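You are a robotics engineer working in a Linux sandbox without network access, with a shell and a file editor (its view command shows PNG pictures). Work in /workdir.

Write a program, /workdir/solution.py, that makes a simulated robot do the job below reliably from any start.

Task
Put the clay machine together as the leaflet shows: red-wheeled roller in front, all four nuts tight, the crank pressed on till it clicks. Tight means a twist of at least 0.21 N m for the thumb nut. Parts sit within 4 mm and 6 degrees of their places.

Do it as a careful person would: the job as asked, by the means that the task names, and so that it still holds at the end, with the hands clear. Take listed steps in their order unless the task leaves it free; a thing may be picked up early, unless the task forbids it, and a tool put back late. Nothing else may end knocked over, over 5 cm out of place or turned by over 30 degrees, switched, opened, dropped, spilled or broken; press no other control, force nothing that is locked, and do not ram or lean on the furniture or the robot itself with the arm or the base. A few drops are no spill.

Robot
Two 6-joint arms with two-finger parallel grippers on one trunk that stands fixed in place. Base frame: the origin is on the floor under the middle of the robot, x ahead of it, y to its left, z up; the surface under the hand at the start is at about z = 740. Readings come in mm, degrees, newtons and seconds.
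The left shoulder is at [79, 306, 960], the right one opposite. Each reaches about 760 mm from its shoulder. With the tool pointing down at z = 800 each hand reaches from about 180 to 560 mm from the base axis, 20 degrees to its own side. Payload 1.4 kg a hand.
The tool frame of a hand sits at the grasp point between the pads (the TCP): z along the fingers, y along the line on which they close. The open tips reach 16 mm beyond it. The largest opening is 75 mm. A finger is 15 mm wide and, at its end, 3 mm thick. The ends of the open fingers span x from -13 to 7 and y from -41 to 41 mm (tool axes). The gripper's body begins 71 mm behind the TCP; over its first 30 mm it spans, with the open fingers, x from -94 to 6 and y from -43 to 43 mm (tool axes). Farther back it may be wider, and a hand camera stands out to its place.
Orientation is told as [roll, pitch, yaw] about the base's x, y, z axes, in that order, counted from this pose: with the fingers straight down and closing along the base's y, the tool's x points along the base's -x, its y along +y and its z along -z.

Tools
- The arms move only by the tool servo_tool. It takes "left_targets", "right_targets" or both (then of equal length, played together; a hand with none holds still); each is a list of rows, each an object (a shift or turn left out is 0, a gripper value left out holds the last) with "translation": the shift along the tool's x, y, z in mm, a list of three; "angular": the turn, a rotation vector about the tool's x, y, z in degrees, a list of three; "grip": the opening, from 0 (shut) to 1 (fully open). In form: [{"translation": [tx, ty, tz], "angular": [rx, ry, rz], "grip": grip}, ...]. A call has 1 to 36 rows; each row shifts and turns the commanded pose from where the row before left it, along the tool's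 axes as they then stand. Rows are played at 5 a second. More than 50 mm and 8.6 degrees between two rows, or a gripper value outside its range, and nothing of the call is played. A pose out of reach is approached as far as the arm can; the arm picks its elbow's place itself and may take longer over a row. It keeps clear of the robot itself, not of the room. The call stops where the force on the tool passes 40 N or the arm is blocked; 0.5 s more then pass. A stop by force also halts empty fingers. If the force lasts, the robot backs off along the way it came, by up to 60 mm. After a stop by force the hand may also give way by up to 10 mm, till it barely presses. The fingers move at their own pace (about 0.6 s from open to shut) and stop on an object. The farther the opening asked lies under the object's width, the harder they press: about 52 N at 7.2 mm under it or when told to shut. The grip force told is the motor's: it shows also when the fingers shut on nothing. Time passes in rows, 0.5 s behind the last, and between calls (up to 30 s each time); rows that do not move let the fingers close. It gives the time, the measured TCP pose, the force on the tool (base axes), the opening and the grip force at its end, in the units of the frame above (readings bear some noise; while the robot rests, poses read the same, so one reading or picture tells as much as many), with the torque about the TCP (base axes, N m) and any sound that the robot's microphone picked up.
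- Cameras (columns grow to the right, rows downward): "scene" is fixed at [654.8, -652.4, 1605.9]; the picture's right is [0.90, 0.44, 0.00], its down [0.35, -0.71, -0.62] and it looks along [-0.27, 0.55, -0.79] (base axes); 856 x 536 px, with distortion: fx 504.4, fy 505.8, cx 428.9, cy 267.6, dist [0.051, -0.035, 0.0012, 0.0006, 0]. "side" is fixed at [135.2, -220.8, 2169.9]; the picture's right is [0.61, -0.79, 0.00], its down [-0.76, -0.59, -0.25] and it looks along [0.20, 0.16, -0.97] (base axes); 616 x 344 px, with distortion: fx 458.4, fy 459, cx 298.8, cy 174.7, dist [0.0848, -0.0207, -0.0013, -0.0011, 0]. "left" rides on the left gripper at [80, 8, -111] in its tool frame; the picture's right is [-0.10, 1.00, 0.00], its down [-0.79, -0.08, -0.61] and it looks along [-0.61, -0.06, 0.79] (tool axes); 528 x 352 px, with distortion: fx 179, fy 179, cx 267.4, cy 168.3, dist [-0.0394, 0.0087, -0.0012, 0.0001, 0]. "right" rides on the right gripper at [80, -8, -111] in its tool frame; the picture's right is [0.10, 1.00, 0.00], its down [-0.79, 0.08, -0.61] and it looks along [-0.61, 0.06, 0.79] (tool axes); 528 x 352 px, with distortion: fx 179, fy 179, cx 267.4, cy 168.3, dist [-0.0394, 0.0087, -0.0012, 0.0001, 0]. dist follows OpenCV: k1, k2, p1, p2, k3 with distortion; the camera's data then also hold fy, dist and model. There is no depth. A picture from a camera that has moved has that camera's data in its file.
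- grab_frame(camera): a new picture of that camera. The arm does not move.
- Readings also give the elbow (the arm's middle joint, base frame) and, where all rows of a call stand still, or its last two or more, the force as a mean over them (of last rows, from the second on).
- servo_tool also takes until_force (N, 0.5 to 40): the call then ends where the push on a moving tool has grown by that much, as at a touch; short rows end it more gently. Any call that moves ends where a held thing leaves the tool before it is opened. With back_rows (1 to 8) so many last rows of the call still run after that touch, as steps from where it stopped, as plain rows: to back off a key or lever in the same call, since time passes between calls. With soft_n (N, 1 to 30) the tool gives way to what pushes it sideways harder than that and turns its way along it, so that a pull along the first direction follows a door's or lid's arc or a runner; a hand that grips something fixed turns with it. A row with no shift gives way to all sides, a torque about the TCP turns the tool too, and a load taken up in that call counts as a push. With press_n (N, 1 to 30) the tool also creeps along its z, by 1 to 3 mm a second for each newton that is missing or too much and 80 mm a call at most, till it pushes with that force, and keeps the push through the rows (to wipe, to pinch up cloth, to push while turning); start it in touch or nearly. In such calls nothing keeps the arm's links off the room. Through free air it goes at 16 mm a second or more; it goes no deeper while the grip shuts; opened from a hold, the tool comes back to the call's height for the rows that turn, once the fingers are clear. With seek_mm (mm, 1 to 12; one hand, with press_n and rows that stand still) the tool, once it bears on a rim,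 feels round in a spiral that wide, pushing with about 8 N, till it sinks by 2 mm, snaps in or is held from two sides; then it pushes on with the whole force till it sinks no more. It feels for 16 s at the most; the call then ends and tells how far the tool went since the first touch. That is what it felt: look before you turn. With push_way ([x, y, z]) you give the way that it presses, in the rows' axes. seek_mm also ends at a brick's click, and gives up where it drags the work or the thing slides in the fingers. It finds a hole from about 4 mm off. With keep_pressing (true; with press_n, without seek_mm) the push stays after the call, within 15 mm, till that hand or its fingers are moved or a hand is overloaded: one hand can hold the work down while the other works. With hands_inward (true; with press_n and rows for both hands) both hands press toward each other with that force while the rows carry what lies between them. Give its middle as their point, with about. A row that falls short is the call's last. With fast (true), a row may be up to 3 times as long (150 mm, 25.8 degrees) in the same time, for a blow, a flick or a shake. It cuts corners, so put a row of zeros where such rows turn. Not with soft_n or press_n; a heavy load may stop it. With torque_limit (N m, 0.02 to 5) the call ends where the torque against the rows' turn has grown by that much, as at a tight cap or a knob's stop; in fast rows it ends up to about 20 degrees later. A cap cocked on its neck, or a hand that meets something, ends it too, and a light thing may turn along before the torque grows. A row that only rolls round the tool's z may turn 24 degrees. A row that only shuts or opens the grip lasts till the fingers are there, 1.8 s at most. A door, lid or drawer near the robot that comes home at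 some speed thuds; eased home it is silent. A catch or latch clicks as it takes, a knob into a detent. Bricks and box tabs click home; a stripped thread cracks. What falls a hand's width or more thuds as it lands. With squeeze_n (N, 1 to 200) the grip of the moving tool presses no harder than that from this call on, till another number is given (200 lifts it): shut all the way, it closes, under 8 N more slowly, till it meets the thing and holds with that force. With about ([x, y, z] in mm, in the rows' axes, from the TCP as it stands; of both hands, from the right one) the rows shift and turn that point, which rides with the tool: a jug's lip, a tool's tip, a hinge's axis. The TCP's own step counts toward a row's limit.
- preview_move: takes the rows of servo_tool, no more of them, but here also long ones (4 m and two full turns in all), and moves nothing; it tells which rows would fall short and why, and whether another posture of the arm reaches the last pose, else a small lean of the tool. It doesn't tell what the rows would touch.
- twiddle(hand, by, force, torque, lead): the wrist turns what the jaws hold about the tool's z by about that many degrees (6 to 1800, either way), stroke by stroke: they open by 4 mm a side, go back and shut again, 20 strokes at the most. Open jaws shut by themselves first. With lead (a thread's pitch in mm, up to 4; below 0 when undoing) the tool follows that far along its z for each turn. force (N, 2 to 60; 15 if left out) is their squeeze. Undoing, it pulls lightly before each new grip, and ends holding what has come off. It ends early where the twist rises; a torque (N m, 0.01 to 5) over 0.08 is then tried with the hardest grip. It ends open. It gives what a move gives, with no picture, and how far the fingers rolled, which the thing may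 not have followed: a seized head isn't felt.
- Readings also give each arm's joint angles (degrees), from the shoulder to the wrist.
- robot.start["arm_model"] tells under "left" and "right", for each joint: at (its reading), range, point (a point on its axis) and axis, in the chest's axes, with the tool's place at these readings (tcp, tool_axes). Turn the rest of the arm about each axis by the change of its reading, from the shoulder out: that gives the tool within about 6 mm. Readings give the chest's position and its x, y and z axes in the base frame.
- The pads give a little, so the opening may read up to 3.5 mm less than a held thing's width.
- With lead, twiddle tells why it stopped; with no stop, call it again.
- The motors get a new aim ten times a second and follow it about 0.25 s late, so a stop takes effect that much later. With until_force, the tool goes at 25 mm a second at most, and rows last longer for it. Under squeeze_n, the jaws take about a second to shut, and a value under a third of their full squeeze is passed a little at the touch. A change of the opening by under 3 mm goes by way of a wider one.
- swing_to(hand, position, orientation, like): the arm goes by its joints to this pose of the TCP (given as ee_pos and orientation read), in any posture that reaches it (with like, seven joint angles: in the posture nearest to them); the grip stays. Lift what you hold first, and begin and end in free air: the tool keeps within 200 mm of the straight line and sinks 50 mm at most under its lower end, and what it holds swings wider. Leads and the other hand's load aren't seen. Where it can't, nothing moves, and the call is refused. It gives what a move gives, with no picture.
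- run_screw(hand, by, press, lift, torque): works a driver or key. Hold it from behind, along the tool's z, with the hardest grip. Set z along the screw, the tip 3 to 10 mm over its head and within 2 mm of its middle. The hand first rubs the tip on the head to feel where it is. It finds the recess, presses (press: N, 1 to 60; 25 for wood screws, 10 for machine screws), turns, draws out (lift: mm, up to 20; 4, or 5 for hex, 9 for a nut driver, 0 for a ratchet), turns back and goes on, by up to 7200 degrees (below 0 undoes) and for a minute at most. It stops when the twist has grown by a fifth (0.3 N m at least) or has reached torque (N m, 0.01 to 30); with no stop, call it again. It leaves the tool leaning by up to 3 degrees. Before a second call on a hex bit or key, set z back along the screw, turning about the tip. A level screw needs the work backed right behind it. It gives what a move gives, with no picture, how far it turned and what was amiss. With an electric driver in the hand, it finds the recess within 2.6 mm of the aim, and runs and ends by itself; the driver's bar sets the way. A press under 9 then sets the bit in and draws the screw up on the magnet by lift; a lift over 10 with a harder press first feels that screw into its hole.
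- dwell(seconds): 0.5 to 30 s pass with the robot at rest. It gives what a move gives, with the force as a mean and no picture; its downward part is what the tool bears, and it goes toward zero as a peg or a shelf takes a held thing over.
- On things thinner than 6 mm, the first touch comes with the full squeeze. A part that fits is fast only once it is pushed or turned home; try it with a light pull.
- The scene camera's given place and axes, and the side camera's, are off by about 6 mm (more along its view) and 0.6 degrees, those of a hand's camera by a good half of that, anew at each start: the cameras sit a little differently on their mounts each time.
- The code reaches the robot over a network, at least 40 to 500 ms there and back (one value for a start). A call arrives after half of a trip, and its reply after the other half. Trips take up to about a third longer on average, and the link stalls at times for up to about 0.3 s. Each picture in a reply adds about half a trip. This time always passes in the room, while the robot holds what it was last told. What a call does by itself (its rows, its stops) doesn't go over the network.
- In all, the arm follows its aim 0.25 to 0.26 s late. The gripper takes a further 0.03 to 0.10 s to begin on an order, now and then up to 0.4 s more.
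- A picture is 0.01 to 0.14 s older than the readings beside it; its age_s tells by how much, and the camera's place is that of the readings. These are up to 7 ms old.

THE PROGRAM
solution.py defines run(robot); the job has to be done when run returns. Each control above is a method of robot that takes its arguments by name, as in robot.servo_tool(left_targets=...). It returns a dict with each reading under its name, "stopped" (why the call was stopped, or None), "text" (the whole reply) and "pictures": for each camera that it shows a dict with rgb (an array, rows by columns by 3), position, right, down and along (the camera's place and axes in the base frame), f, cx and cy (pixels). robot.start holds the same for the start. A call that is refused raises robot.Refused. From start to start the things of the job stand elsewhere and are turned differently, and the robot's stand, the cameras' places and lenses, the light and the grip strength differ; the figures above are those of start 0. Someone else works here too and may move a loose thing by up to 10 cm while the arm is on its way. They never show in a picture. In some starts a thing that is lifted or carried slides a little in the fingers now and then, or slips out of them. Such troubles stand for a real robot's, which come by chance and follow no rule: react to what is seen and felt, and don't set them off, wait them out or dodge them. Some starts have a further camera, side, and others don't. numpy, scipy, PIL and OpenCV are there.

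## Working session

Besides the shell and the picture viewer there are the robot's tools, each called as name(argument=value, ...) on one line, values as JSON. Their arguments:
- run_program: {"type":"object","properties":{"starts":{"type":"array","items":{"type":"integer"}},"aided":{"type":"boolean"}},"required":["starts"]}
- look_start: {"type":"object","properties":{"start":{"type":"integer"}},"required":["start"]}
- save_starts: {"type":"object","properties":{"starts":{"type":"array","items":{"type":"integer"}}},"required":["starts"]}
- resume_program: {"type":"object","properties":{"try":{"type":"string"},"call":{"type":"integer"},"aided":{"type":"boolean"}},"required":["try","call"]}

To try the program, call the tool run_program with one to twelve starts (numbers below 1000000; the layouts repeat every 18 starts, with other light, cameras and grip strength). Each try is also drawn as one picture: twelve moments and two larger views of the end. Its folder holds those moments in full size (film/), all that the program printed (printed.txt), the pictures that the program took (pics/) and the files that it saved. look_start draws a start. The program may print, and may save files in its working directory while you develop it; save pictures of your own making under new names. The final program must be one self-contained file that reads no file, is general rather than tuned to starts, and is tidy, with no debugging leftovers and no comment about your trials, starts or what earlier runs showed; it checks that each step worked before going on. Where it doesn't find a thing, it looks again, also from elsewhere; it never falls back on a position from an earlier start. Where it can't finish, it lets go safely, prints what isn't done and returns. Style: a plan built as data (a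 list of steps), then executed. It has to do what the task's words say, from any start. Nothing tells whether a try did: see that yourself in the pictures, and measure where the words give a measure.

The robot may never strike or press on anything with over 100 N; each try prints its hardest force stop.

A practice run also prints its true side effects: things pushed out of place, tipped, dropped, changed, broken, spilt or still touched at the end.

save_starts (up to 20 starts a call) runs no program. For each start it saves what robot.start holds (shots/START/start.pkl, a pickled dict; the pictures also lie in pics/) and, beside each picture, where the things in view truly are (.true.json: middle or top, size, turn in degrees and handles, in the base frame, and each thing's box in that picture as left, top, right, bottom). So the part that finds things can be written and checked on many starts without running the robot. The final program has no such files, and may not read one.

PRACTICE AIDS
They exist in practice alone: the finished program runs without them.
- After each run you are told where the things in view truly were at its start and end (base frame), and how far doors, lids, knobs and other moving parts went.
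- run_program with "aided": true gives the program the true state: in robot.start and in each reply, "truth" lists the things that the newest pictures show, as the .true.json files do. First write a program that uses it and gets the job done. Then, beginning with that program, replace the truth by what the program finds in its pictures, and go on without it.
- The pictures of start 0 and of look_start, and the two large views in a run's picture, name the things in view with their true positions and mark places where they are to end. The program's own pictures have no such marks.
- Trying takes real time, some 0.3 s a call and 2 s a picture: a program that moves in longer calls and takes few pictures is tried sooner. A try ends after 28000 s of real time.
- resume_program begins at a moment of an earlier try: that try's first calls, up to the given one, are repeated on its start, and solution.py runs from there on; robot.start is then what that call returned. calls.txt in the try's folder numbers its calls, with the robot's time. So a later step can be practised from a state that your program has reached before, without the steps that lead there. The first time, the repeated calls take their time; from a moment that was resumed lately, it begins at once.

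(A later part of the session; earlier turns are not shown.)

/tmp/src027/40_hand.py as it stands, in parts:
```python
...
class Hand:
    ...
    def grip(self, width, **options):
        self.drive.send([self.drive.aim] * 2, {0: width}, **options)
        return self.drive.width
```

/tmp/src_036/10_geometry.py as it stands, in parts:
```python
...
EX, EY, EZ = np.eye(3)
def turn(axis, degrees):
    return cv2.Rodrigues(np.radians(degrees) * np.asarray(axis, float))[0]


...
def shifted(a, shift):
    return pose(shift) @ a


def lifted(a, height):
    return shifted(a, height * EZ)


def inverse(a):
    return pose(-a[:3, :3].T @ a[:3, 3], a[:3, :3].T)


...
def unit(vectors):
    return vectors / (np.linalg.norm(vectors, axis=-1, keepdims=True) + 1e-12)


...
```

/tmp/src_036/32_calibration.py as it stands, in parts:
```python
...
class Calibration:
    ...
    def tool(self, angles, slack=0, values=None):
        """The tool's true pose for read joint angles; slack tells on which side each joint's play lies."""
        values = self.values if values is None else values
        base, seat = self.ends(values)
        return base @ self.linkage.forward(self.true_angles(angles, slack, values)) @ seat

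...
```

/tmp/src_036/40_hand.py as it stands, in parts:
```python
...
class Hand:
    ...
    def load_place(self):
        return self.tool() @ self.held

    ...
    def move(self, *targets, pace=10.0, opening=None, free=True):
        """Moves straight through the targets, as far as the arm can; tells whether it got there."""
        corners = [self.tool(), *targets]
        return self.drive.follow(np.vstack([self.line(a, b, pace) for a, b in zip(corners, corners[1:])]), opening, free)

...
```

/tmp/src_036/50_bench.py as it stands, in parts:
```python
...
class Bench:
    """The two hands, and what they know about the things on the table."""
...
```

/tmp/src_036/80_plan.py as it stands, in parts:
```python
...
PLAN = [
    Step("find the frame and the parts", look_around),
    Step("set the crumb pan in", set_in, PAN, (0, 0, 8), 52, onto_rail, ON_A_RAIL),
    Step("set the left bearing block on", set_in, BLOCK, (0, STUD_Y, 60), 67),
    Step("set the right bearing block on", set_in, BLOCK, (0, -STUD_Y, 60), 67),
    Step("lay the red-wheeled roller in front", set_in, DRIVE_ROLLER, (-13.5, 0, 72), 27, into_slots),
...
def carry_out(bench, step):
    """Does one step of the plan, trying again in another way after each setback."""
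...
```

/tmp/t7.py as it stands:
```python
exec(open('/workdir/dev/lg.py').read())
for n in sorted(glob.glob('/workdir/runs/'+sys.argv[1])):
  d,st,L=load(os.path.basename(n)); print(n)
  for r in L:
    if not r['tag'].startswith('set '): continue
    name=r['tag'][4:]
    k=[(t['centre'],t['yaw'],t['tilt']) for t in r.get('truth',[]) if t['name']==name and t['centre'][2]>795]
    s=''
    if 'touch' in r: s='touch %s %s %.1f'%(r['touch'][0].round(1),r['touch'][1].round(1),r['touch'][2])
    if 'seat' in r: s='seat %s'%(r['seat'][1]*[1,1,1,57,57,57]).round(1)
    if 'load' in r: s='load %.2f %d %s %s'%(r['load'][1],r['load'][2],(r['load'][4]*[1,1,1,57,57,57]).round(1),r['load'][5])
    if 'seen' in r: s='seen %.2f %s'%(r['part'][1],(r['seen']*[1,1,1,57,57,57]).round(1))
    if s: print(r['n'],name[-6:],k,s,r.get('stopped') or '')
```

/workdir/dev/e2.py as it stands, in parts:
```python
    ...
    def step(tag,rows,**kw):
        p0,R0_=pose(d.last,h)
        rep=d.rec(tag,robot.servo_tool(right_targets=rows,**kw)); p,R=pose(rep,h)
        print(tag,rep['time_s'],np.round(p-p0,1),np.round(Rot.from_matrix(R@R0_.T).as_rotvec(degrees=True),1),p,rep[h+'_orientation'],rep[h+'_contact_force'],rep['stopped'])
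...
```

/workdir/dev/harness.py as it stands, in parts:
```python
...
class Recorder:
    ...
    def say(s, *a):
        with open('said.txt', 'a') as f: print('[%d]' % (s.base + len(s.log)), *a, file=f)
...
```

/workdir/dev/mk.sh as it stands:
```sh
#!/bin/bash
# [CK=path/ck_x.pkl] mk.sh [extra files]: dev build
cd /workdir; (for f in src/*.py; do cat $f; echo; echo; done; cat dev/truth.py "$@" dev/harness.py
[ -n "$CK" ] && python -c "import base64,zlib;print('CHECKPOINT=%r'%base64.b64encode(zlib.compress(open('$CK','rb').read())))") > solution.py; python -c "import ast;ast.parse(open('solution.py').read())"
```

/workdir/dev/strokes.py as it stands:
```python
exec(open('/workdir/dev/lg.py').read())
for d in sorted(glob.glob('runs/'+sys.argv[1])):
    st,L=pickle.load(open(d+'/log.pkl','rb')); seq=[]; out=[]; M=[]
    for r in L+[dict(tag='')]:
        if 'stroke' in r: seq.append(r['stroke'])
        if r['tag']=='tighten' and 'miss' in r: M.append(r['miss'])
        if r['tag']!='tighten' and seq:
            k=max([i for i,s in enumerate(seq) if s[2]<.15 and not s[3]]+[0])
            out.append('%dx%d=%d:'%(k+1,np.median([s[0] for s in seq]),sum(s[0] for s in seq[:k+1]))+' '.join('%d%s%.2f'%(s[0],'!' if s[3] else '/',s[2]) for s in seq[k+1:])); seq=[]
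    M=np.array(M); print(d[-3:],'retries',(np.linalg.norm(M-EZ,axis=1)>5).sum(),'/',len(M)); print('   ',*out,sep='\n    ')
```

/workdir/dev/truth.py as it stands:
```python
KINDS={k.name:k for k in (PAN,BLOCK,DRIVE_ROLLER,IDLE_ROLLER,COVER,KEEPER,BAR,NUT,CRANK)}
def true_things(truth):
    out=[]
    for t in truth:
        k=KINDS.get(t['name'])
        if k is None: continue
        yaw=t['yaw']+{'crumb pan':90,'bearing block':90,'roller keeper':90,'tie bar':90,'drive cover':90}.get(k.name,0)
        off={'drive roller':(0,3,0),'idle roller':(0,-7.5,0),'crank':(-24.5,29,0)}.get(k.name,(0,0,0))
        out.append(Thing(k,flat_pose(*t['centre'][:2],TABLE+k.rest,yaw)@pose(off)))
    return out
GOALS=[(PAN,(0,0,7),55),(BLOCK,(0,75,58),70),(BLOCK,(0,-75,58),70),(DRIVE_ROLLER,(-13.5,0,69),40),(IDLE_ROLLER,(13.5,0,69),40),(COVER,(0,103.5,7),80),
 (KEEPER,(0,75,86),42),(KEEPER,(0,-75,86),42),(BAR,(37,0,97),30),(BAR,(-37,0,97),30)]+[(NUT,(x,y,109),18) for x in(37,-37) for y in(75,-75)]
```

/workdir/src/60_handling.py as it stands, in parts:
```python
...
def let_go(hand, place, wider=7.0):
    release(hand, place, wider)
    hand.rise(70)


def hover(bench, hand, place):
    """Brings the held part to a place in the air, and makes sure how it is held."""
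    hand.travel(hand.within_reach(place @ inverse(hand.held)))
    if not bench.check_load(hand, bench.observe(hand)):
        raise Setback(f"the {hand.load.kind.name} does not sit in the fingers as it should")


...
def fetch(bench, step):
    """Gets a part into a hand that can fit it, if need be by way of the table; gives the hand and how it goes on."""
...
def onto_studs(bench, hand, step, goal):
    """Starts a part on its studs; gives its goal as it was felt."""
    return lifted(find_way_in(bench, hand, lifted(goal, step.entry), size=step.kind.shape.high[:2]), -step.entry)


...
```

View /workdir/runs/036_start511/film.png

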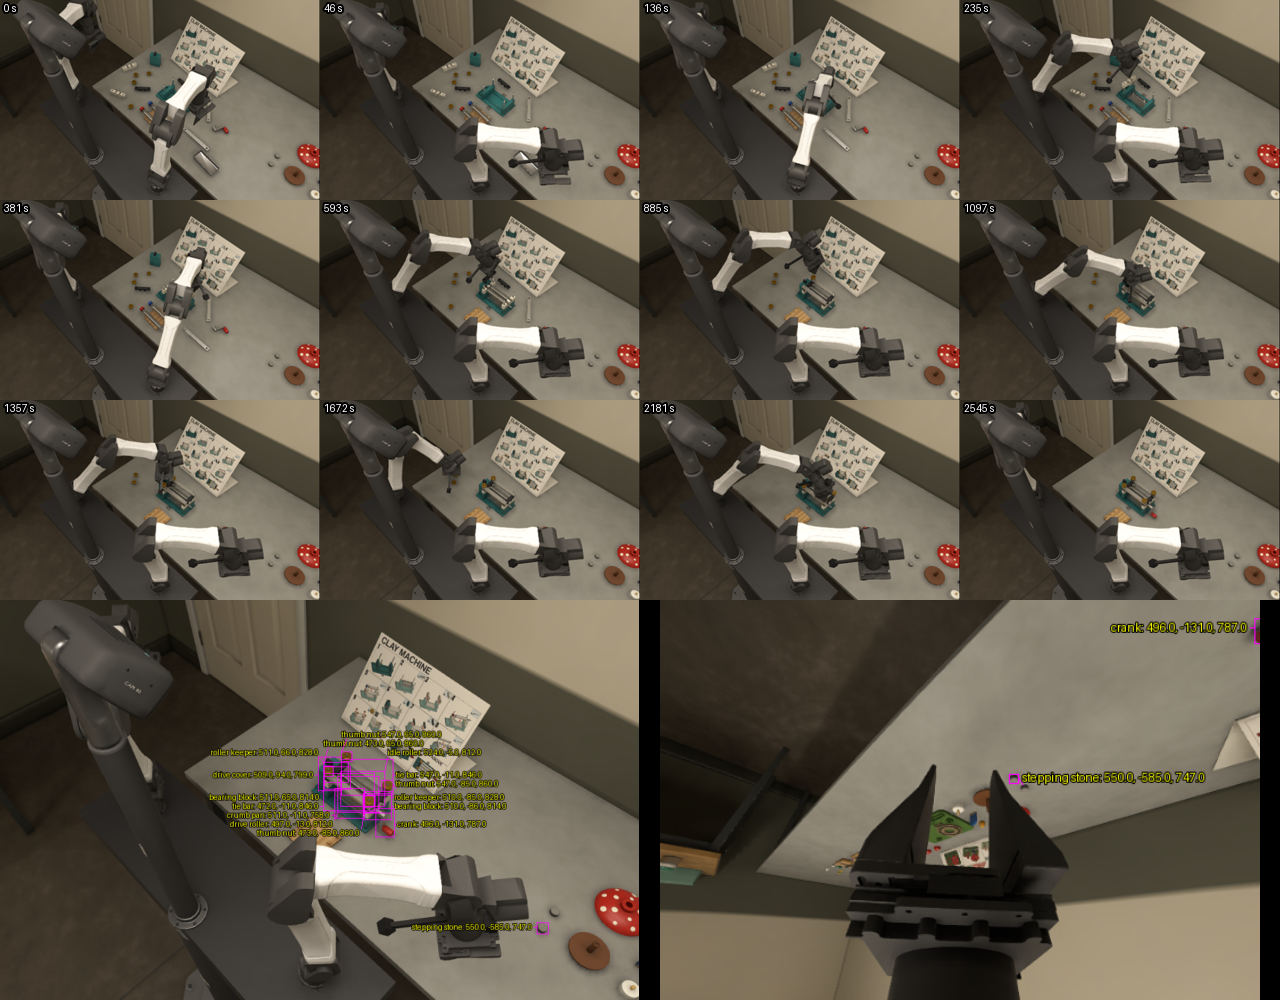

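```bash
cd /workdir; for d in runs/036*; do echo "== $d"; awk '/ cost /{step=$0; sub(/cost.*pitch/,"p",step); step=substr(step,1,75)} /   lower /{n=$3; z=$0} /   seen /{ if(n){print step, "| stalls", n; n=0}; s=$0; gsub(/[][]/," ",s); split(s,a," "); if (a[7]>3.5||a[7]<-3.5||a[5]>3||a[5]<-3||a[6]>3||a[6]<-3||a[3]<0.45) print "    ", substr(step,1,40), $0}' $d/said.txt; done; python dev/strokes.py '036*'
```

```text
== runs/036_start504
[217] set the left roller keeper on roller keeper right p 45.0 [0. 0. 0.] N | stalls 7
     [217] set the left roller keeper on roll [241]    seen 0.77 110 [-0.27  0.73 24.21  0.07  0.12 -0.06]
     [217] set the left roller keeper on roll [244]    seen 0.64 183 [ 0.08  0.11 24.5   0.04  0.32  0.54]
     [217] set the left roller keeper on roll [247]    seen 0.79 118 [ 0.28  0.6  24.18 -0.41 -0.3  -0.02]
[298] set the rear tie bar on tie bar right p 37.5 [0.  0.  1.5] None | stalls 7
== runs/036_start505
[79] set the left bearing block on bearing block right p 37.5 [0. 0. 4.] No | stalls 4
[214] set the left roller keeper on roller keeper right p 37.5 [0. 0. 0.] N | stalls 4
[262] set the right roller keeper on roller keeper right p 22.5 [0. 0. 0.]  | stalls 7
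     [262] set the right roller keeper on rol [288]    seen 0.77 122 [ 1.27 -0.29 22.78  1.05 -0.24 -0.02]
     [262] set the right roller keeper on rol [291]    seen 0.59 171 [ 1.13 -0.97 22.21  0.27  0.1   0.22]
     [262] set the right roller keeper on rol [294]    seen 0.57 151 [ 0.86 -0.52 22.89 -0.   -0.14  0.03]
[301] set the rear tie bar on tie bar right p 37.5 [0.  0.  1.5] None | stalls 7
== runs/036_start507
[67] set the right bearing block on bearing block left p 15.0 [0. 0. 4.] No | stalls 2
[149] set the left roller keeper on roller keeper left p 22.5 [0. 0. 0.] No | stalls 7
     [149] set the left roller keeper on roll [174]    seen 0.66 110 [ 1.09 -0.23 22.72  0.12 -0.3  -0.22]
     [149] set the left roller keeper on roll [177]    seen 0.48 158 [ 1.35 -0.66 22.19 -0.7  -0.23 -0.43]
     [149] set the left roller keeper on roll [180]    seen 0.62 159 [ 0.31 -0.83 23.03 -0.25 -0.1  -0.31]
     [149] set the left roller keeper on roll [187]    seen 0.64 112 [ 1.13 -0.53 22.01  0.17 -0.43 -0.36]
     [149] set the left roller keeper on roll [190]    seen 0.48 160 [ 1.12 -0.77 23.03 -0.3   0.24  0.03]
     [149] set the left roller keeper on roll [193]    seen 0.62 157 [ 0.71 -0.96 22.72 -0.23  0.19 -0.2 ]
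[149] set the left roller keeper on roller keeper left p 22.5 [0. 0. 0.] No | stalls 1
[210] set the right roller keeper on roller keeper left p 22.5 [0. 0. 0.] N | stalls 6
[235] set the rear tie bar on tie bar left p 15.0 [0.  0.  1.5] None | stalls 3
== runs/036_start509
[98] set the right bearing block on bearing block right p 37.5 [0. 0. 4.] N | stalls 6
[209] set the left roller keeper on roller keeper left p 30.0 [0. 0. 0.] No | stalls 7
[249] set the right roller keeper on roller keeper right p 30.0 [0. 0. 0.]  | stalls 3
[279] set the rear tie bar on tie bar right p 45.0 [0.  0.  1.5] None | stalls 7
== runs/036_start510
[60] set the left bearing block on bearing block left p 37.5 [0. 0. 4.] Non | stalls 2
[191] set the left roller keeper on roller keeper left p 45.0 [0. 0. 0.] No | stalls 7
     [191] set the left roller keeper on roll [217]    seen 0.70 122 [-0.35  0.18 24.16 -0.28  0.33  0.02]
     [191] set the left roller keeper on roll [220]    seen 0.67 135 [ 0.26 -0.13 23.91 -0.32  0.15  0.31]
     [191] set the left roller keeper on roll [223]    seen 0.74 169 [ 0.83 -0.05 23.17 -0.09  0.45 -0.55]
[230] set the right roller keeper on roller keeper right p 30.0 [0. 0. 0.]  | stalls 7
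     [230] set the right roller keeper on rol [257]    seen 0.62 136 [-2.03  0.33  3.73 -1.65 -1.76 -0.09]
     [230] set the right roller keeper on rol [264]    seen 0.73 132 [-0.44  0.13  7.33 -0.27 -2.63  0.  ]
     [230] set the right roller keeper on rol [267]    seen 0.64 156 [-0.02  0.11  6.02  2.25 -2.13  0.91]
     [230] set the right roller keeper on rol [270]    seen 0.63 154 [ 0.41  0.38  5.22  2.25 -2.05 -0.16]
[230] set the right roller keeper on roller keeper right p 30.0 [0. 0. 0.]  | stalls 7
     [230] set the right roller keeper on rol [291]    seen 0.82 131 [ 0.71 -1.19 23.12  0.09  0.23 -0.06]
     [230] set the right roller keeper on rol [294]    seen 0.67 168 [ 1.37 -0.59 21.54 -0.16 -0.78 -0.17]
     [230] set the right roller keeper on rol [297]    seen 0.64 154 [ 0.95 -0.3  22.99  1.52  0.17  0.02]
[333] set the front tie bar on tie bar right p 22.5 [0.  0.  1.5] None | stalls 1
== runs/036_start511
[60] set the left bearing block on bearing block left p 30.0 [0. 0. 4.] Non | stalls 7
     [60] set the left bearing block on beari [87]    seen 0.67 189 [ 1.36 -0.09 50.89 -0.32 -0.41 -0.98]
     [60] set the left bearing block on beari [90]    seen 0.63 196 [ 0.06 -0.45 51.48  0.1  -0.28 -0.8 ]
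     [60] set the left bearing block on beari [93]    seen 0.60 257 [ 0.41 -0.86 51.12 -1.12  0.06 -0.83]
     [60] set the left bearing block on beari [100]    seen 0.65 200 [ 1.18  0.82 51.22  0.85 -0.15 -0.54]
     [60] set the left bearing block on beari [103]    seen 0.70 175 [ 0.45 -0.29 51.25  1.13 -0.39 -0.31]
     [60] set the left bearing block on beari [106]    seen 0.62 264 [ 0.27 -0.38 51.75 -0.03  0.23 -0.58]
[123] set the right bearing block on bearing block right p 37.5 [0. 0. 4.]  | stalls 7
     [123] set the right bearing block on bea [153]    seen 0.76 185 [ 1.93  0.54 50.03 -0.58 -0.44 -0.26]
     [123] set the right bearing block on bea [156]    seen 0.72 256 [ 0.48  1.18 50.87  0.55 -0.15 -0.09]
     [123] set the right bearing block on bea [159]    seen 0.74 208 [ 1.59  0.47 49.91  0.05 -0.26 -0.  ]
[236] set the left roller keeper on roller keeper left p 30.0 [0. 0. 0.] No | stalls 2
[279] set the right roller keeper on roller keeper right p 22.5 [0. 0. 0.]  | stalls 2
== runs/036_start512
[61] set the left bearing block on bearing block right p 30.0 [0. 0. 4.] No | stalls 7
     [61] set the left bearing block on beari [86]    seen 0.65 195 [-0.81 -1.58 51.03 -0.32  0.15  0.  ]
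     [61] set the left bearing block on beari [89]    seen 0.61 263 [-0.77 -1.01 50.9  -0.69 -0.13  0.07]
     [61] set the left bearing block on beari [92]    seen 0.65 168 [-0.77 -0.92 51.18 -0.72  0.05  0.21]
[99] set the right bearing block on bearing block right p 37.5 [0. 0. 4.] N | stalls 7
     [99] set the right bearing block on bear [124]    seen 0.64 187 [-0.9  -0.71 51.08  0.07  0.29  0.1 ]
     [99] set the right bearing block on bear [127]    seen 0.61 256 [-0.4  -0.98 52.02 -0.43 -0.32  0.49]
     [99] set the right bearing block on bear [130]    seen 0.57 212 [-1.07 -0.24 50.94  0.38  0.24  0.  ]
[294] set the right roller keeper on roller keeper right p 22.5 [0. 0. 0.]  | stalls 7
[323] set the rear tie bar on tie bar right p 37.5 [0.  0.  1.5] None | stalls 7
== runs/036_start513
[101] set the right bearing block on bearing block right p 22.5 [0. 0. 4.]  | stalls 7
     [101] set the right bearing block on bea [129]    seen 0.68 191 [ 0.53  1.03 50.32 -1.01 -0.26 -0.08]
     [101] set the right bearing block on bea [132]    seen 0.64 249 [ 0.35  1.08 51.35  0.5   0.2   0.27]
     [101] set the right bearing block on bea [135]    seen 0.62 215 [ 1.17  0.72 49.13 -0.51 -0.22 -0.07]
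     [101] set the right bearing block on bea [142]    seen 0.73 190 [ 0.79  0.96 50.75 -0.82 -0.38 -0.07]
     [101] set the right bearing block on bea [145]    seen 0.66 260 [ 0.51  0.71 51.03  0.16  0.13  0.15]
     [101] set the right bearing block on bea [148]    seen 0.63 224 [ 1.11  0.54 49.83 -0.64 -0.39 -0.08]
[266] set the left roller keeper on roller keeper right p 30.0 [0. 0. 0.] N | stalls 2
[324] set the rear tie bar on tie bar right p 37.5 [0.  0.  1.5] None | stalls 7
== runs/036_start514
[67] set the left bearing block on bearing block left p 22.5 [0. 0. 4.] Non | stalls 7
[92] set the right bearing block on bearing block left p 30.0 [0. 0. 4.] No | stalls 2
[185] set the left roller keeper on roller keeper left p 22.5 [0. 0. 0.] No | stalls 7
     [185] set the left roller keeper on roll [209]    seen 0.72 135 [-0.6  -0.76 24.63  0.75  0.34 -0.29]
     [185] set the left roller keeper on roll [212]    seen 0.63 139 [ 0.2  -1.76 23.84  1.42  0.54 -0.03]
     [185] set the left roller keeper on roll [215]    seen 0.77 165 [ 0.64 -0.32 23.48  0.87  0.18 -0.28]
     [185] set the left roller keeper on roll [222]    seen 0.71 135 [-0.16 -0.21 23.95  0.75  0.72 -0.2 ]
     [185] set the left roller keeper on roll [225]    seen 0.67 142 [ 0.05 -1.61 24.18  1.79  0.56  0.16]
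     [185] set the left roller keeper on roll [228]    seen 0.77 166 [ 1.2  -0.5  24.47  0.88  0.24 -0.35]
[185] set the left roller keeper on roller keeper left p 22.5 [0. 0. 0.] No | stalls 1
[262] set the right roller keeper on roller keeper left p 30.0 [0. 0. 0.] N | stalls 2
[311] set the rear tie bar on tie bar right p 45.0 [0.  0.  1.5] None | stalls 3
== runs/036_start515
     [38] set the crumb pan in crumb pan left [62]    seen 0.70 103 [ 3.29 -0.54 -0.   -0.35 -6.14  0.21]
     [38] set the crumb pan in crumb pan left [66]    seen 0.73 135 [-3.8   0.89  3.02 -1.23  3.88 -0.64]
[88] set the left bearing block on bearing block left p 22.5 [0. 0. 4.] Non | stalls 6
[115] set the right bearing block on bearing block left p 15.0 [0. 0. 4.] N | stalls 2
== runs/036_start517
     [38] set the crumb pan in crumb pan righ [60]    seen 0.61 107 [ 3.97 -1.18 -2.96 -0.63 -6.6   0.27]
     [38] set the crumb pan in crumb pan righ [63]    seen 0.79 102 [ 1.03  0.93  3.72  0.8   1.19 -0.13]
     [38] set the crumb pan in crumb pan righ [66]    seen 0.78 136 [ 4.05 -0.58  1.66 -0.74 -3.29  0.38]
[86] set the left bearing block on bearing block left p 22.5 [0. 0. 4.] Non | stalls 4
[238] set the right roller keeper on roller keeper right p 37.5 [0. 0. 0.]  | stalls 7
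== runs/036_start521
[60] set the left bearing block on bearing block left p 37.5 [0. 0. 4.] Non | stalls 2
[87] set the right bearing block on bearing block right p 30.0 [0. 0. 4.] N | stalls 7
[209] set the right roller keeper on roller keeper right p 22.5 [0. 0. 0.]  | stalls 7
     [209] set the right roller keeper on rol [238]    seen 0.82 127 [ 0.79  1.05 23.32  0.07  0.12  0.03]
     [209] set the right roller keeper on rol [241]    seen 0.66 169 [ 0.34  0.12 23.49 -0.26  0.39  0.27]
     [209] set the right roller keeper on rol [244]    seen 0.68 140 [ 0.36  0.99 23.55 -1.64  0.35 -0.2 ]
     [209] set the right roller keeper on rol [251]    seen 0.80 128 [ 0.78  0.39 23.48  0.31  0.12 -0.07]
     [209] set the right roller keeper on rol [254]    seen 0.66 175 [ 0.25  0.15 23.45 -0.28  0.27  0.26]
     [209] set the right roller keeper on rol [257]    seen 0.68 135 [ 0.29  1.2  23.46 -1.05  0.43 -0.29]
[209] set the right roller keeper on roller keeper right p 22.5 [0. 0. 0.]  | stalls 7
[280] set the rear tie bar on tie bar right p 37.5 [0.  0.  1.5] None | stalls 7
504 retries 4 / 81
   
    24x89=2138:50!0.48 7!0.73
    16x129=2064:117!0.30 3!0.63
    17x123=2106:100!0.49 1!0.38
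    12x169=2030:164!0.41 5!0.63
505 retries 42 / 131
   
    28x83=2179:7!0.23 7!0.73 9!0.56
    21x108=2158:18!0.60 4!0.64
    18x118=2140:74!0.34 2!0.72
    13x164=2134:47!0.37 3!0.54
507 retries 0 / 58
   
    12x169=2029:158!0.44 5!0.55
    12x168=2027:162!0.49 13!0.24 11!0.24 15!0.53
    12x169=2028:159!0.34 9!0.68
    12x169=2030:151!0.35 21!0.59
509 retries 5 / 86
   
    19x113=2165:63!0.45 2!0.68
    16x129=2067:125!0.08 2!0.41 1!0.16 1!0.38 2!0.55
    19x113=2165:96!0.28 3!0.78
    16x138=2219:25!0.38 2!0.57
510 retries 6 / 71
   
    18x123=2229:99!0.52 11!0.58
    13x163=2133:61!0.35 3!0.43
    14x153=2153:32!0.52 1!0.48
    12x169=2033:158!0.38 3!0.53
511 retries 2 / 78
   
    23x129=2968:104!0.41 8!0.63
    16x134=2149:40!0.55 3!0.22 3!0.49
    16x128=2061:51!0.37 8!0.58
    12x169=2032:155!0.43 3!0.54
512 retries 6 / 97
   
    26x93=2216:58!0.36 15!0.59
    18x119=2144:36!0.43 2!0.29
    18x118=2141:79!0.32 1!0.19 1!0.09 1!0.07 1!0.16 0!0.21 1!0.40 2!0.25 2!0.20 1!0.34 2!0.40
    12x169=2033:147!0.43 13!0.43
513 retries 8 / 85
   
    20x103=2078:101!0.02 7!0.77 8!0.52
    16x129=2065:75!0.35 1!0.44
    17x123=2105:95!0.49 1!0.34
    12x169=2033:166!0.32 4!0.32 2!0.31 2!0.17 1!0.31
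514 retries 7 / 75
   
    16x138=2219:13!0.40 3!0.40 3!0.46
    12x169=2031:155!0.28 7!0.62
    18x123=2227:22!0.38 3!0.53
    13x164=2133:44!0.65 3!0.57
515 retries 3 / 69
   
    13x159=2070:123!0.23 3!0.60 3!0.57
    12x169=2031:149!0.46 29!0.56
    19x109=2073:77!0.40 7!0.67
    12x169=2033:162!0.44 1!0.24 2!0.39
517 retries 2 / 72
   
    18x118=2138:105!0.47 5!0.86
    15x154=2169:6!0.34 4!0.40 2!0.43
    15x148=2136:42!0.37 10!0.62
    12x169=2033:161!0.26 3!0.66 4!0.65
521 retries 3 / 82
   
    21x103=2182:15!0.61 5!0.63
    18x118=2141:46!0.24 4!0.47 4!0.53
    18x124=2233:84!0.69 2!0.42
    13x159=2068:154!0.42 2!0.48
```

```bash
cd /workdir; python /tmp/t7.py '036_start512' | awk '$1>70 && $1<140 || $1>240 && $1<300' | cut -c1-190
```

```text
73  block [([558.0, -36.0, 902.0], -89.0, 2)] load 0.60 101 [-0.1 -0.1 -0.  -0.1 -0.   0.1] False 
74  block [([560.0, -35.0, 871.0], -90.0, 0)] touch [0. 0.] [ 0.8  0.3 -9.6] 0.3 
75  block [([561.0, -34.0, 864.0], -90.0, 0)] seat [-0.9 -1.2 49.9 -0.1  0.5  0.1] 
76  block [([561.0, -34.0, 864.0], -90.0, 0)] seat [-1.3 -1.1 49.1 -0.3  0.7  0.1] 
77  block [([561.0, -34.0, 864.0], -90.0, 0)] seat [-0.1  0.  50.   0.1  0.4  0. ] 
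78  block [([561.0, -34.0, 864.0], -90.0, 0)] seat [-0.8  0.1 49.  -0.1  0.7  0. ] 
79  block [([561.0, -34.0, 864.0], -90.0, 0)] seat [ 0.4 -0.1 50.2 -0.   0.3  0. ] 
80  block [([561.0, -34.0, 864.0], -90.0, 0)] seat [-0.1 -0.  48.9 -0.2  0.6  0.1] 
81  block [([561.0, -34.0, 864.0], -90.0, 0)] seat [ 0.2 -0.1 49.9  0.   0.4  0.1] 
82  block [([561.0, -34.0, 864.0], -90.0, 0)] seat [-0.2  0.1 49.  -0.   0.7  0. ] 
86  block [([561.0, -34.0, 864.0], -90.0, 0)] seen 0.65 [-0.8 -1.6 51.  -0.3  0.2  0. ] 
89  block [([561.0, -34.0, 864.0], -90.0, 0)] seen 0.61 [-0.8 -1.  50.9 -0.7 -0.1  0.1] 
92  block [([561.0, -34.0, 864.0], -90.0, 0)] seen 0.65 [-0.8 -0.9 51.2 -0.7  0.   0.2] 
99  block [([560.0, -35.0, 814.0], -90.0, 0)] seen 0.69 [ 0.4  1.1  1.9  0.2 -0.2 -0.2] 
111  block [([558.0, -185.0, 898.0], 90.0, 1), ([560.0, -35.0, 814.0], -90.0, 0)] load 0.56 95 [-0.  -0.2  0.8 -0.2 -0.1 -0.3] False 
112  block [([560.0, -185.0, 870.0], 90.0, 0), ([560.0, -35.0, 814.0], -90.0, 0)] touch [0. 0.] [ 1.5 -0.1 -9.2] -0.1 
113  block [([561.0, -185.0, 864.0], 90.0, 0), ([560.0, -35.0, 814.0], -90.0, 0)] seat [-0.8 -0.6 50.7 -0.   0.2 -0.1] 
114  block [([561.0, -185.0, 864.0], 90.0, 0), ([560.0, -35.0, 814.0], -90.0, 0)] seat [-1.  -0.3 50.1  0.   0.4 -0.1] 
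115  block [([561.0, -185.0, 864.0], 90.0, 0), ([560.0, -35.0, 814.0], -90.0, 0)] seat [ 0.3 -0.4 50.7  0.2  0.2 -0. ] 
116  block [([561.0, -184.0, 864.0], 90.0, 0), ([560.0, -35.0, 814.0], -90.0, 0)] seat [-0.3 -0.6 49.9  0.   0.4  0. ] 
117  block [([561.0, -184.0, 864.0], 90.0, 0), ([560.0, -35.0, 814.0], -90.0, 0)] seat [ 0.3  0.2 50.6  0.3  0.2 -0. ] 
118  block [([561.0, -184.0, 864.0], 90.0, 0), ([560.0, -35.0, 814.0], -90.0, 0)] seat [-0.2  0.4 49.7  0.2  0.4 -0.2] 
119  block [([561.0, -184.0, 864.0], 90.0, 0), ([560.0, -35.0, 814.0], -90.0, 0)] seat [ 0.4  0.4 50.6  0.4  0.2 -0.1] 
120  block [([561.0, -184.0, 864.0], 90.0, 0), ([560.0, -35.0, 814.0], -90.0, 0)] seat [-0.1 -0.2 50.1  0.3  0.3 -0.1] 
124  block [([561.0, -184.0, 864.0], 90.0, 0), ([560.0, -35.0, 814.0], -90.0, 0)] seen 0.64 [-0.9 -0.7 51.1  0.1  0.3  0.1] 
127  block [([561.0, -184.0, 864.0], 90.0, 0), ([560.0, -35.0, 814.0], -90.0, 0)] seen 0.61 [-0.4 -1.  52.  -0.4 -0.3  0.5] 
130  block [([561.0, -184.0, 864.0], 90.0, 0), ([560.0, -35.0, 814.0], -90.0, 0)] seen 0.57 [-1.1 -0.2 50.9  0.4  0.2  0. ] 
137  block [([560.0, -185.0, 814.0], 90.0, 0), ([560.0, -35.0, 814.0], -90.0, 0)] seen 0.67 [0.5 0.2 1.9 0.1 0.2 0.2] 
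250 keeper [([566.0, -34.0, 891.0], -91.0, 13)] load 0.61 86 [ 4.   0.3  0.9  0.  -6.4  0.8] True 
270 keeper [([561.0, -34.0, 890.0], -90.0, 7)] load 0.59 92 [-0.5 -0.1  0.3 -0.1  0.   0.4] False 
271 keeper [([563.0, -35.0, 872.0], -90.0, 6)] touch [0. 0.] [0.8 0.7 3.7] -0.1 
272 keeper [([561.0, -35.0, 858.0], -90.0, 5)] touch [-0.8  0. ] [ -1.4   0.  -10.5] 0.0 
273 keeper [([561.0, -35.0, 844.0], -90.0, 5)] seat [-0.2 -0.4  0.5 -0.1  0.1  0.1] 
277 keeper [([560.0, -35.0, 828.0], -90.0, 0)] seen 0.62 [-0.2 -0.7 -0.1 -0.8  0.7 -0. ] 
```

```bash
cd /workdir; cat > dev/e9.py <<'E'
def run(robot):
    bench = Bench(robot)
    carry_out(bench, PLAN[0])
    def probe(bench, step):
        hand, way = fetch(bench, step)
        goal = way.tool @ inverse(hand.grip.tool)
        hover(bench, hand, lifted(goal, step.entry + 20))
        goal = onto_studs(bench, hand, step, goal)
        rng = np.random.default_rng(1)
        left = lambda: (hand.load_place() - goal)[2, 3]
        U = lambda a: turn(EZ, a)[:, 0]
        def sweep_(T, m, amp, down): hand.move(*(shifted(T, amp * s - down * EZ) for s in (EX, -EX, EY, -EY)), lifted(T, -14), pace=4, free=False)
        def rosette(T, m, amp, z0, z1, pace=6):
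            zs = np.linspace(z0, z1, 7)
            hand.move(*(shifted(T, amp * U(154 * i) + z * EZ) for i, z in enumerate(zs)), lifted(T, -14), pace=pace, free=False)
        def peck(T, m, d):
            A = shifted(T, d * unit(m * (1, 1, 0)))
            hand.move(lifted(A, 5), lifted(A, -14), pace=5, free=False)
        def diag(T, m, amp):
            u = unit(m * (1, 1, 0))
            hand.move(lifted(T, 1), shifted(T, amp * u - 3 * EZ), shifted(T, u - 14 * EZ), pace=2, free=False)
        V = dict(s10_4=lambda T, m: sweep_(T, m, 10, 4), s7_1=lambda T, m: sweep_(T, m, 7, 1), r6=lambda T, m: rosette(T, m, 6, 1, -4),
                 r10=lambda T, m: rosette(T, m, 10, 0, -6), p13=lambda T, m: peck(T, m, 1.3), d9=lambda T, m: diag(T, m, 9))
        for rep in range(7):
            for name, f in V.items():
                for k in range(3):
                    a = rng.uniform(0, 360)
                    A = shifted(goal, 3.5 * U(a)) @ inverse(hand.held)
                    hand.move(lifted(goal, 54) @ inverse(hand.held), lifted(A, 56), lifted(A, 38), pace=6, free=False)
                    if left() > 46: break
                if not 46 < left() < 54:
                    robot.say('skip', left())
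                    if left() > 60: goal = onto_studs(bench, hand, step, goal)
                    continue
                m = (hand.tool() - A)[:3, 3]
                f(hand.tool(), m)
                robot.say('try', name, int(left() < 45), '%.0f %.1f' % (a, left()), m)
        let_go(hand, goal)
    carry_out(bench, replace(PLAN[2], action=probe))
E
dev/mk.sh dev/e9.py
```

```text
(no output)
```

run_program(starts=[512,511,514], aided=true)

```text
start 512: the program ran to its end; ended at 748 s after 185 calls; force stops 0; side effects: none; picture: runs/037_start512/film.png
truly, at the start (base frame, mm): crumb pan middle [342.0, -382.0, 750.0], turned -85.0 degrees; bearing block middle [385.0, 182.0, 754.0], turned 76.0 degrees; roller keeper middle [480.0, -83.0, 754.0], turned -156.0 degrees; tie bar middle [443.0, -447.0, 746.0], turned 59.0 degrees; bearing block middle [433.0, 30.0, 754.0], turned -39.0 degrees; roller keeper middle [618.0, 201.0, 752.0], turned -1.0 degrees; tie bar middle [528.0, -415.0, 746.0], turned -94.0 degrees; drive roller middle [326.0, -152.0, 760.0], turned 1.0 degrees; idle roller middle [386.0, -141.0, 760.0], turned 1.0 degrees; drive cover middle [416.0, 117.0, 791.0], turned 78.0 degrees; crank middle [615.0, -282.0, 750.0], turned 32.0 degrees; thumb nut middle [448.0, 235.0, 748.0], turned -66.0 degrees; thumb nut middle [345.0, 8.0, 748.0], turned -63.0 degrees; thumb nut middle [543.0, 129.0, 748.0], turned -95.0 degrees; thumb nut middle [608.0, 97.0, 748.0], turned -73.0 degrees; roller rest middle [357.0, -148.0, 747.0], turned -89.0 degrees
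truly, at the end (base frame, mm): crumb pan middle [342.0, -382.0, 750.0], turned -85.0 degrees; bearing block middle [385.0, 182.0, 754.0], turned 76.0 degrees; roller keeper middle [480.0, -83.0, 754.0], turned -156.0 degrees; tie bar middle [443.0, -447.0, 746.0], turned 59.0 degrees; bearing block middle [560.0, -35.0, 814.0], turned -90.0 degrees; roller keeper middle [618.0, 201.0, 752.0], turned -1.0 degrees; tie bar middle [528.0, -415.0, 746.0], turned -94.0 degrees; drive roller middle [326.0, -152.0, 760.0], turned 1.0 degrees; idle roller middle [386.0, -141.0, 760.0], turned 1.0 degrees; drive cover middle [416.0, 117.0, 791.0], turned 78.0 degrees; crank middle [615.0, -282.0, 750.0], turned 32.0 degrees; thumb nut middle [448.0, 235.0, 748.0], turned -66.0 degrees; thumb nut middle [345.0, 8.0, 748.0], turned -63.0 degrees; thumb nut middle [543.0, 129.0, 748.0], turned -95.0 degrees; thumb nut middle [608.0, 97.0, 748.0], turned -73.0 degrees; roller rest middle [357.0, -148.0, 747.0], turned -89.0 degrees

start 511: the program ran to its end; ended at 633 s after 182 calls; force stops 0; side effects: none; picture: runs/037_start511/film.png
truly, at the start (base frame, mm): crumb pan middle [332.0, -360.0, 750.0], turned 84.0 degrees; bearing block middle [301.0, 276.0, 754.0], turned -160.0 degrees; roller keeper middle [430.0, 202.0, 752.0], turned -139.0 degrees; tie bar middle [597.0, -170.0, 746.0], turned -143.0 degrees; bearing block middle [495.0, 395.0, 754.0], turned 71.0 degrees; roller keeper middle [635.0, 53.0, 752.0], turned 176.0 degrees; tie bar middle [397.0, -240.0, 746.0], turned -93.0 degrees; drive roller middle [317.0, -8.0, 760.0], turned -4.0 degrees; idle roller middle [377.0, -1.0, 760.0], turned -4.0 degrees; drive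 cover middle [640.0, 306.0, 791.0], turned 24.0 degrees; crank middle [531.0, -299.0, 750.0], turned -23.0 degrees; thumb nut middle [430.0, 280.0, 748.0], turned -97.0 degrees; thumb nut middle [296.0, 155.0, 748.0], turned -9.0 degrees; thumb nut middle [480.0, 320.0, 748.0], turned -68.0 degrees; thumb nut middle [546.0, 270.0, 748.0], turned -67.0 degrees; roller rest middle [348.0, -6.0, 747.0], turned -94.0 degrees
truly, at the end (base frame, mm): crumb pan middle [332.0, -360.0, 750.0], turned 84.0 degrees; bearing block middle [301.0, 276.0, 754.0], turned -160.0 degrees; roller keeper middle [430.0, 202.0, 752.0], turned -139.0 degrees; tie bar middle [597.0, -170.0, 746.0], turned -143.0 degrees; bearing block middle [509.0, 65.0, 814.0], turned 90.0 degrees; roller keeper middle [635.0, 53.0, 752.0], turned 176.0 degrees; tie bar middle [397.0, -240.0, 746.0], turned -93.0 degrees; drive roller middle [317.0, -8.0, 760.0], turned -4.0 degrees; idle roller middle [377.0, -1.0, 760.0], turned -4.0 degrees; drive cover middle [640.0, 306.0, 791.0], turned 24.0 degrees; crank middle [531.0, -299.0, 750.0], turned -23.0 degrees; thumb nut middle [430.0, 280.0, 748.0], turned -97.0 degrees; thumb nut middle [296.0, 155.0, 748.0], turned -9.0 degrees; thumb nut middle [480.0, 320.0, 748.0], turned -68.0 degrees; thumb nut middle [546.0, 270.0, 748.0], turned -67.0 degrees; roller rest middle [348.0, -6.0, 747.0], turned -94.0 degrees

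start 514: the program ran to its end; ended at 736 s after 187 calls; force stops 0; side effects: none; picture: runs/037_start514/film.png
truly, at the start (base frame, mm): crumb pan middle [321.0, -152.0, 750.0], turned 173.0 degrees; bearing block middle [639.0, 338.0, 754.0], turned -20.0 degrees; roller keeper middle [624.0, 135.0, 752.0], turned 133.0 degrees; tie bar middle [476.0, -197.0, 746.0], turned -115.0 degrees; bearing block middle [368.0, 263.0, 754.0], turned -179.0 degrees; roller keeper middle [518.0, 349.0, 752.0], turned 112.0 degrees; tie bar middle [659.0, -51.0, 746.0], turned 88.0 degrees; drive roller middle [306.0, 22.0, 760.0], turned 8.0 degrees; idle roller middle [364.0, 41.0, 760.0], turned 8.0 degrees; drive cover middle [525.0, 279.0, 791.0], turned -96.0 degrees; crank middle [633.0, -195.0, 750.0], turned -11.0 degrees; thumb nut middle [308.0, 432.0, 748.0], turned -15.0 degrees; thumb nut middle [294.0, 207.0, 748.0], turned 31.0 degrees; thumb nut middle [557.0, 421.0, 748.0], turned -167.0 degrees; thumb nut middle [563.0, 206.0, 748.0], turned -103.0 degrees; stepping stone middle [550.0, -535.0, 747.0], turned -90.0 degrees
truly, at the end (base frame, mm): crumb pan middle [321.0, -152.0, 750.0], turned 173.0 degrees; bearing block middle [639.0, 338.0, 754.0], turned -20.0 degrees; roller keeper middle [624.0, 135.0, 752.0], turned 133.0 degrees; tie bar middle [476.0, -197.0, 746.0], turned -115.0 degrees; bearing block middle [510.0, 115.0, 814.0], turned 89.0 degrees; roller keeper middle [518.0, 349.0, 752.0], turned 112.0 degrees; tie bar middle [659.0, -51.0, 746.0], turned 88.0 degrees; drive roller middle [306.0, 22.0, 760.0], turned 8.0 degrees; idle roller middle [364.0, 41.0, 760.0], turned 8.0 degrees; drive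 cover middle [525.0, 279.0, 791.0], turned -96.0 degrees; crank middle [633.0, -195.0, 750.0], turned -11.0 degrees; thumb nut middle [308.0, 432.0, 748.0], turned -15.0 degrees; thumb nut middle [294.0, 207.0, 748.0], turned 31.0 degrees; thumb nut middle [557.0, 421.0, 748.0], turned -167.0 degrees; thumb nut middle [563.0, 206.0, 748.0], turned -103.0 degrees; roller rest middle [336.0, 31.0, 747.0], turned -82.0 degrees
```

```bash
cd /workdir; for d in runs/037*; do echo $d; grep -c skip $d/said.txt; grep -v "try\|skip" $d/said.txt; awk '$2=="try"{n[$3]++; s[$3]+=$4} END{for(k in n) print k, s[k] "/" n[k]}' $d/said.txt | sort | tr '\n' ';'; echo; done
```

```text
runs/037_start511
39
[38] set the left bearing block on bearing block left cost 0.2 az 0 pitch 30.0 [0. 0. 4.] None
d9 0/1;s10_4 1/1;s7_1 1/1;
runs/037_start512
16
[38] set the left bearing block on bearing block right cost 0.5 az 180 pitch 30.0 [0. 0. 4.] None
d9 5/5;p13 0/3;r10 5/6;r6 2/4;s10_4 5/5;s7_1 3/3;
runs/037_start514
32
[38] set the left bearing block on bearing block left cost 0.0 az 0 pitch 22.5 [0. 0. 4.] None
p13 0/1;r10 2/2;r6 2/2;s10_4 2/2;s7_1 2/3;
```

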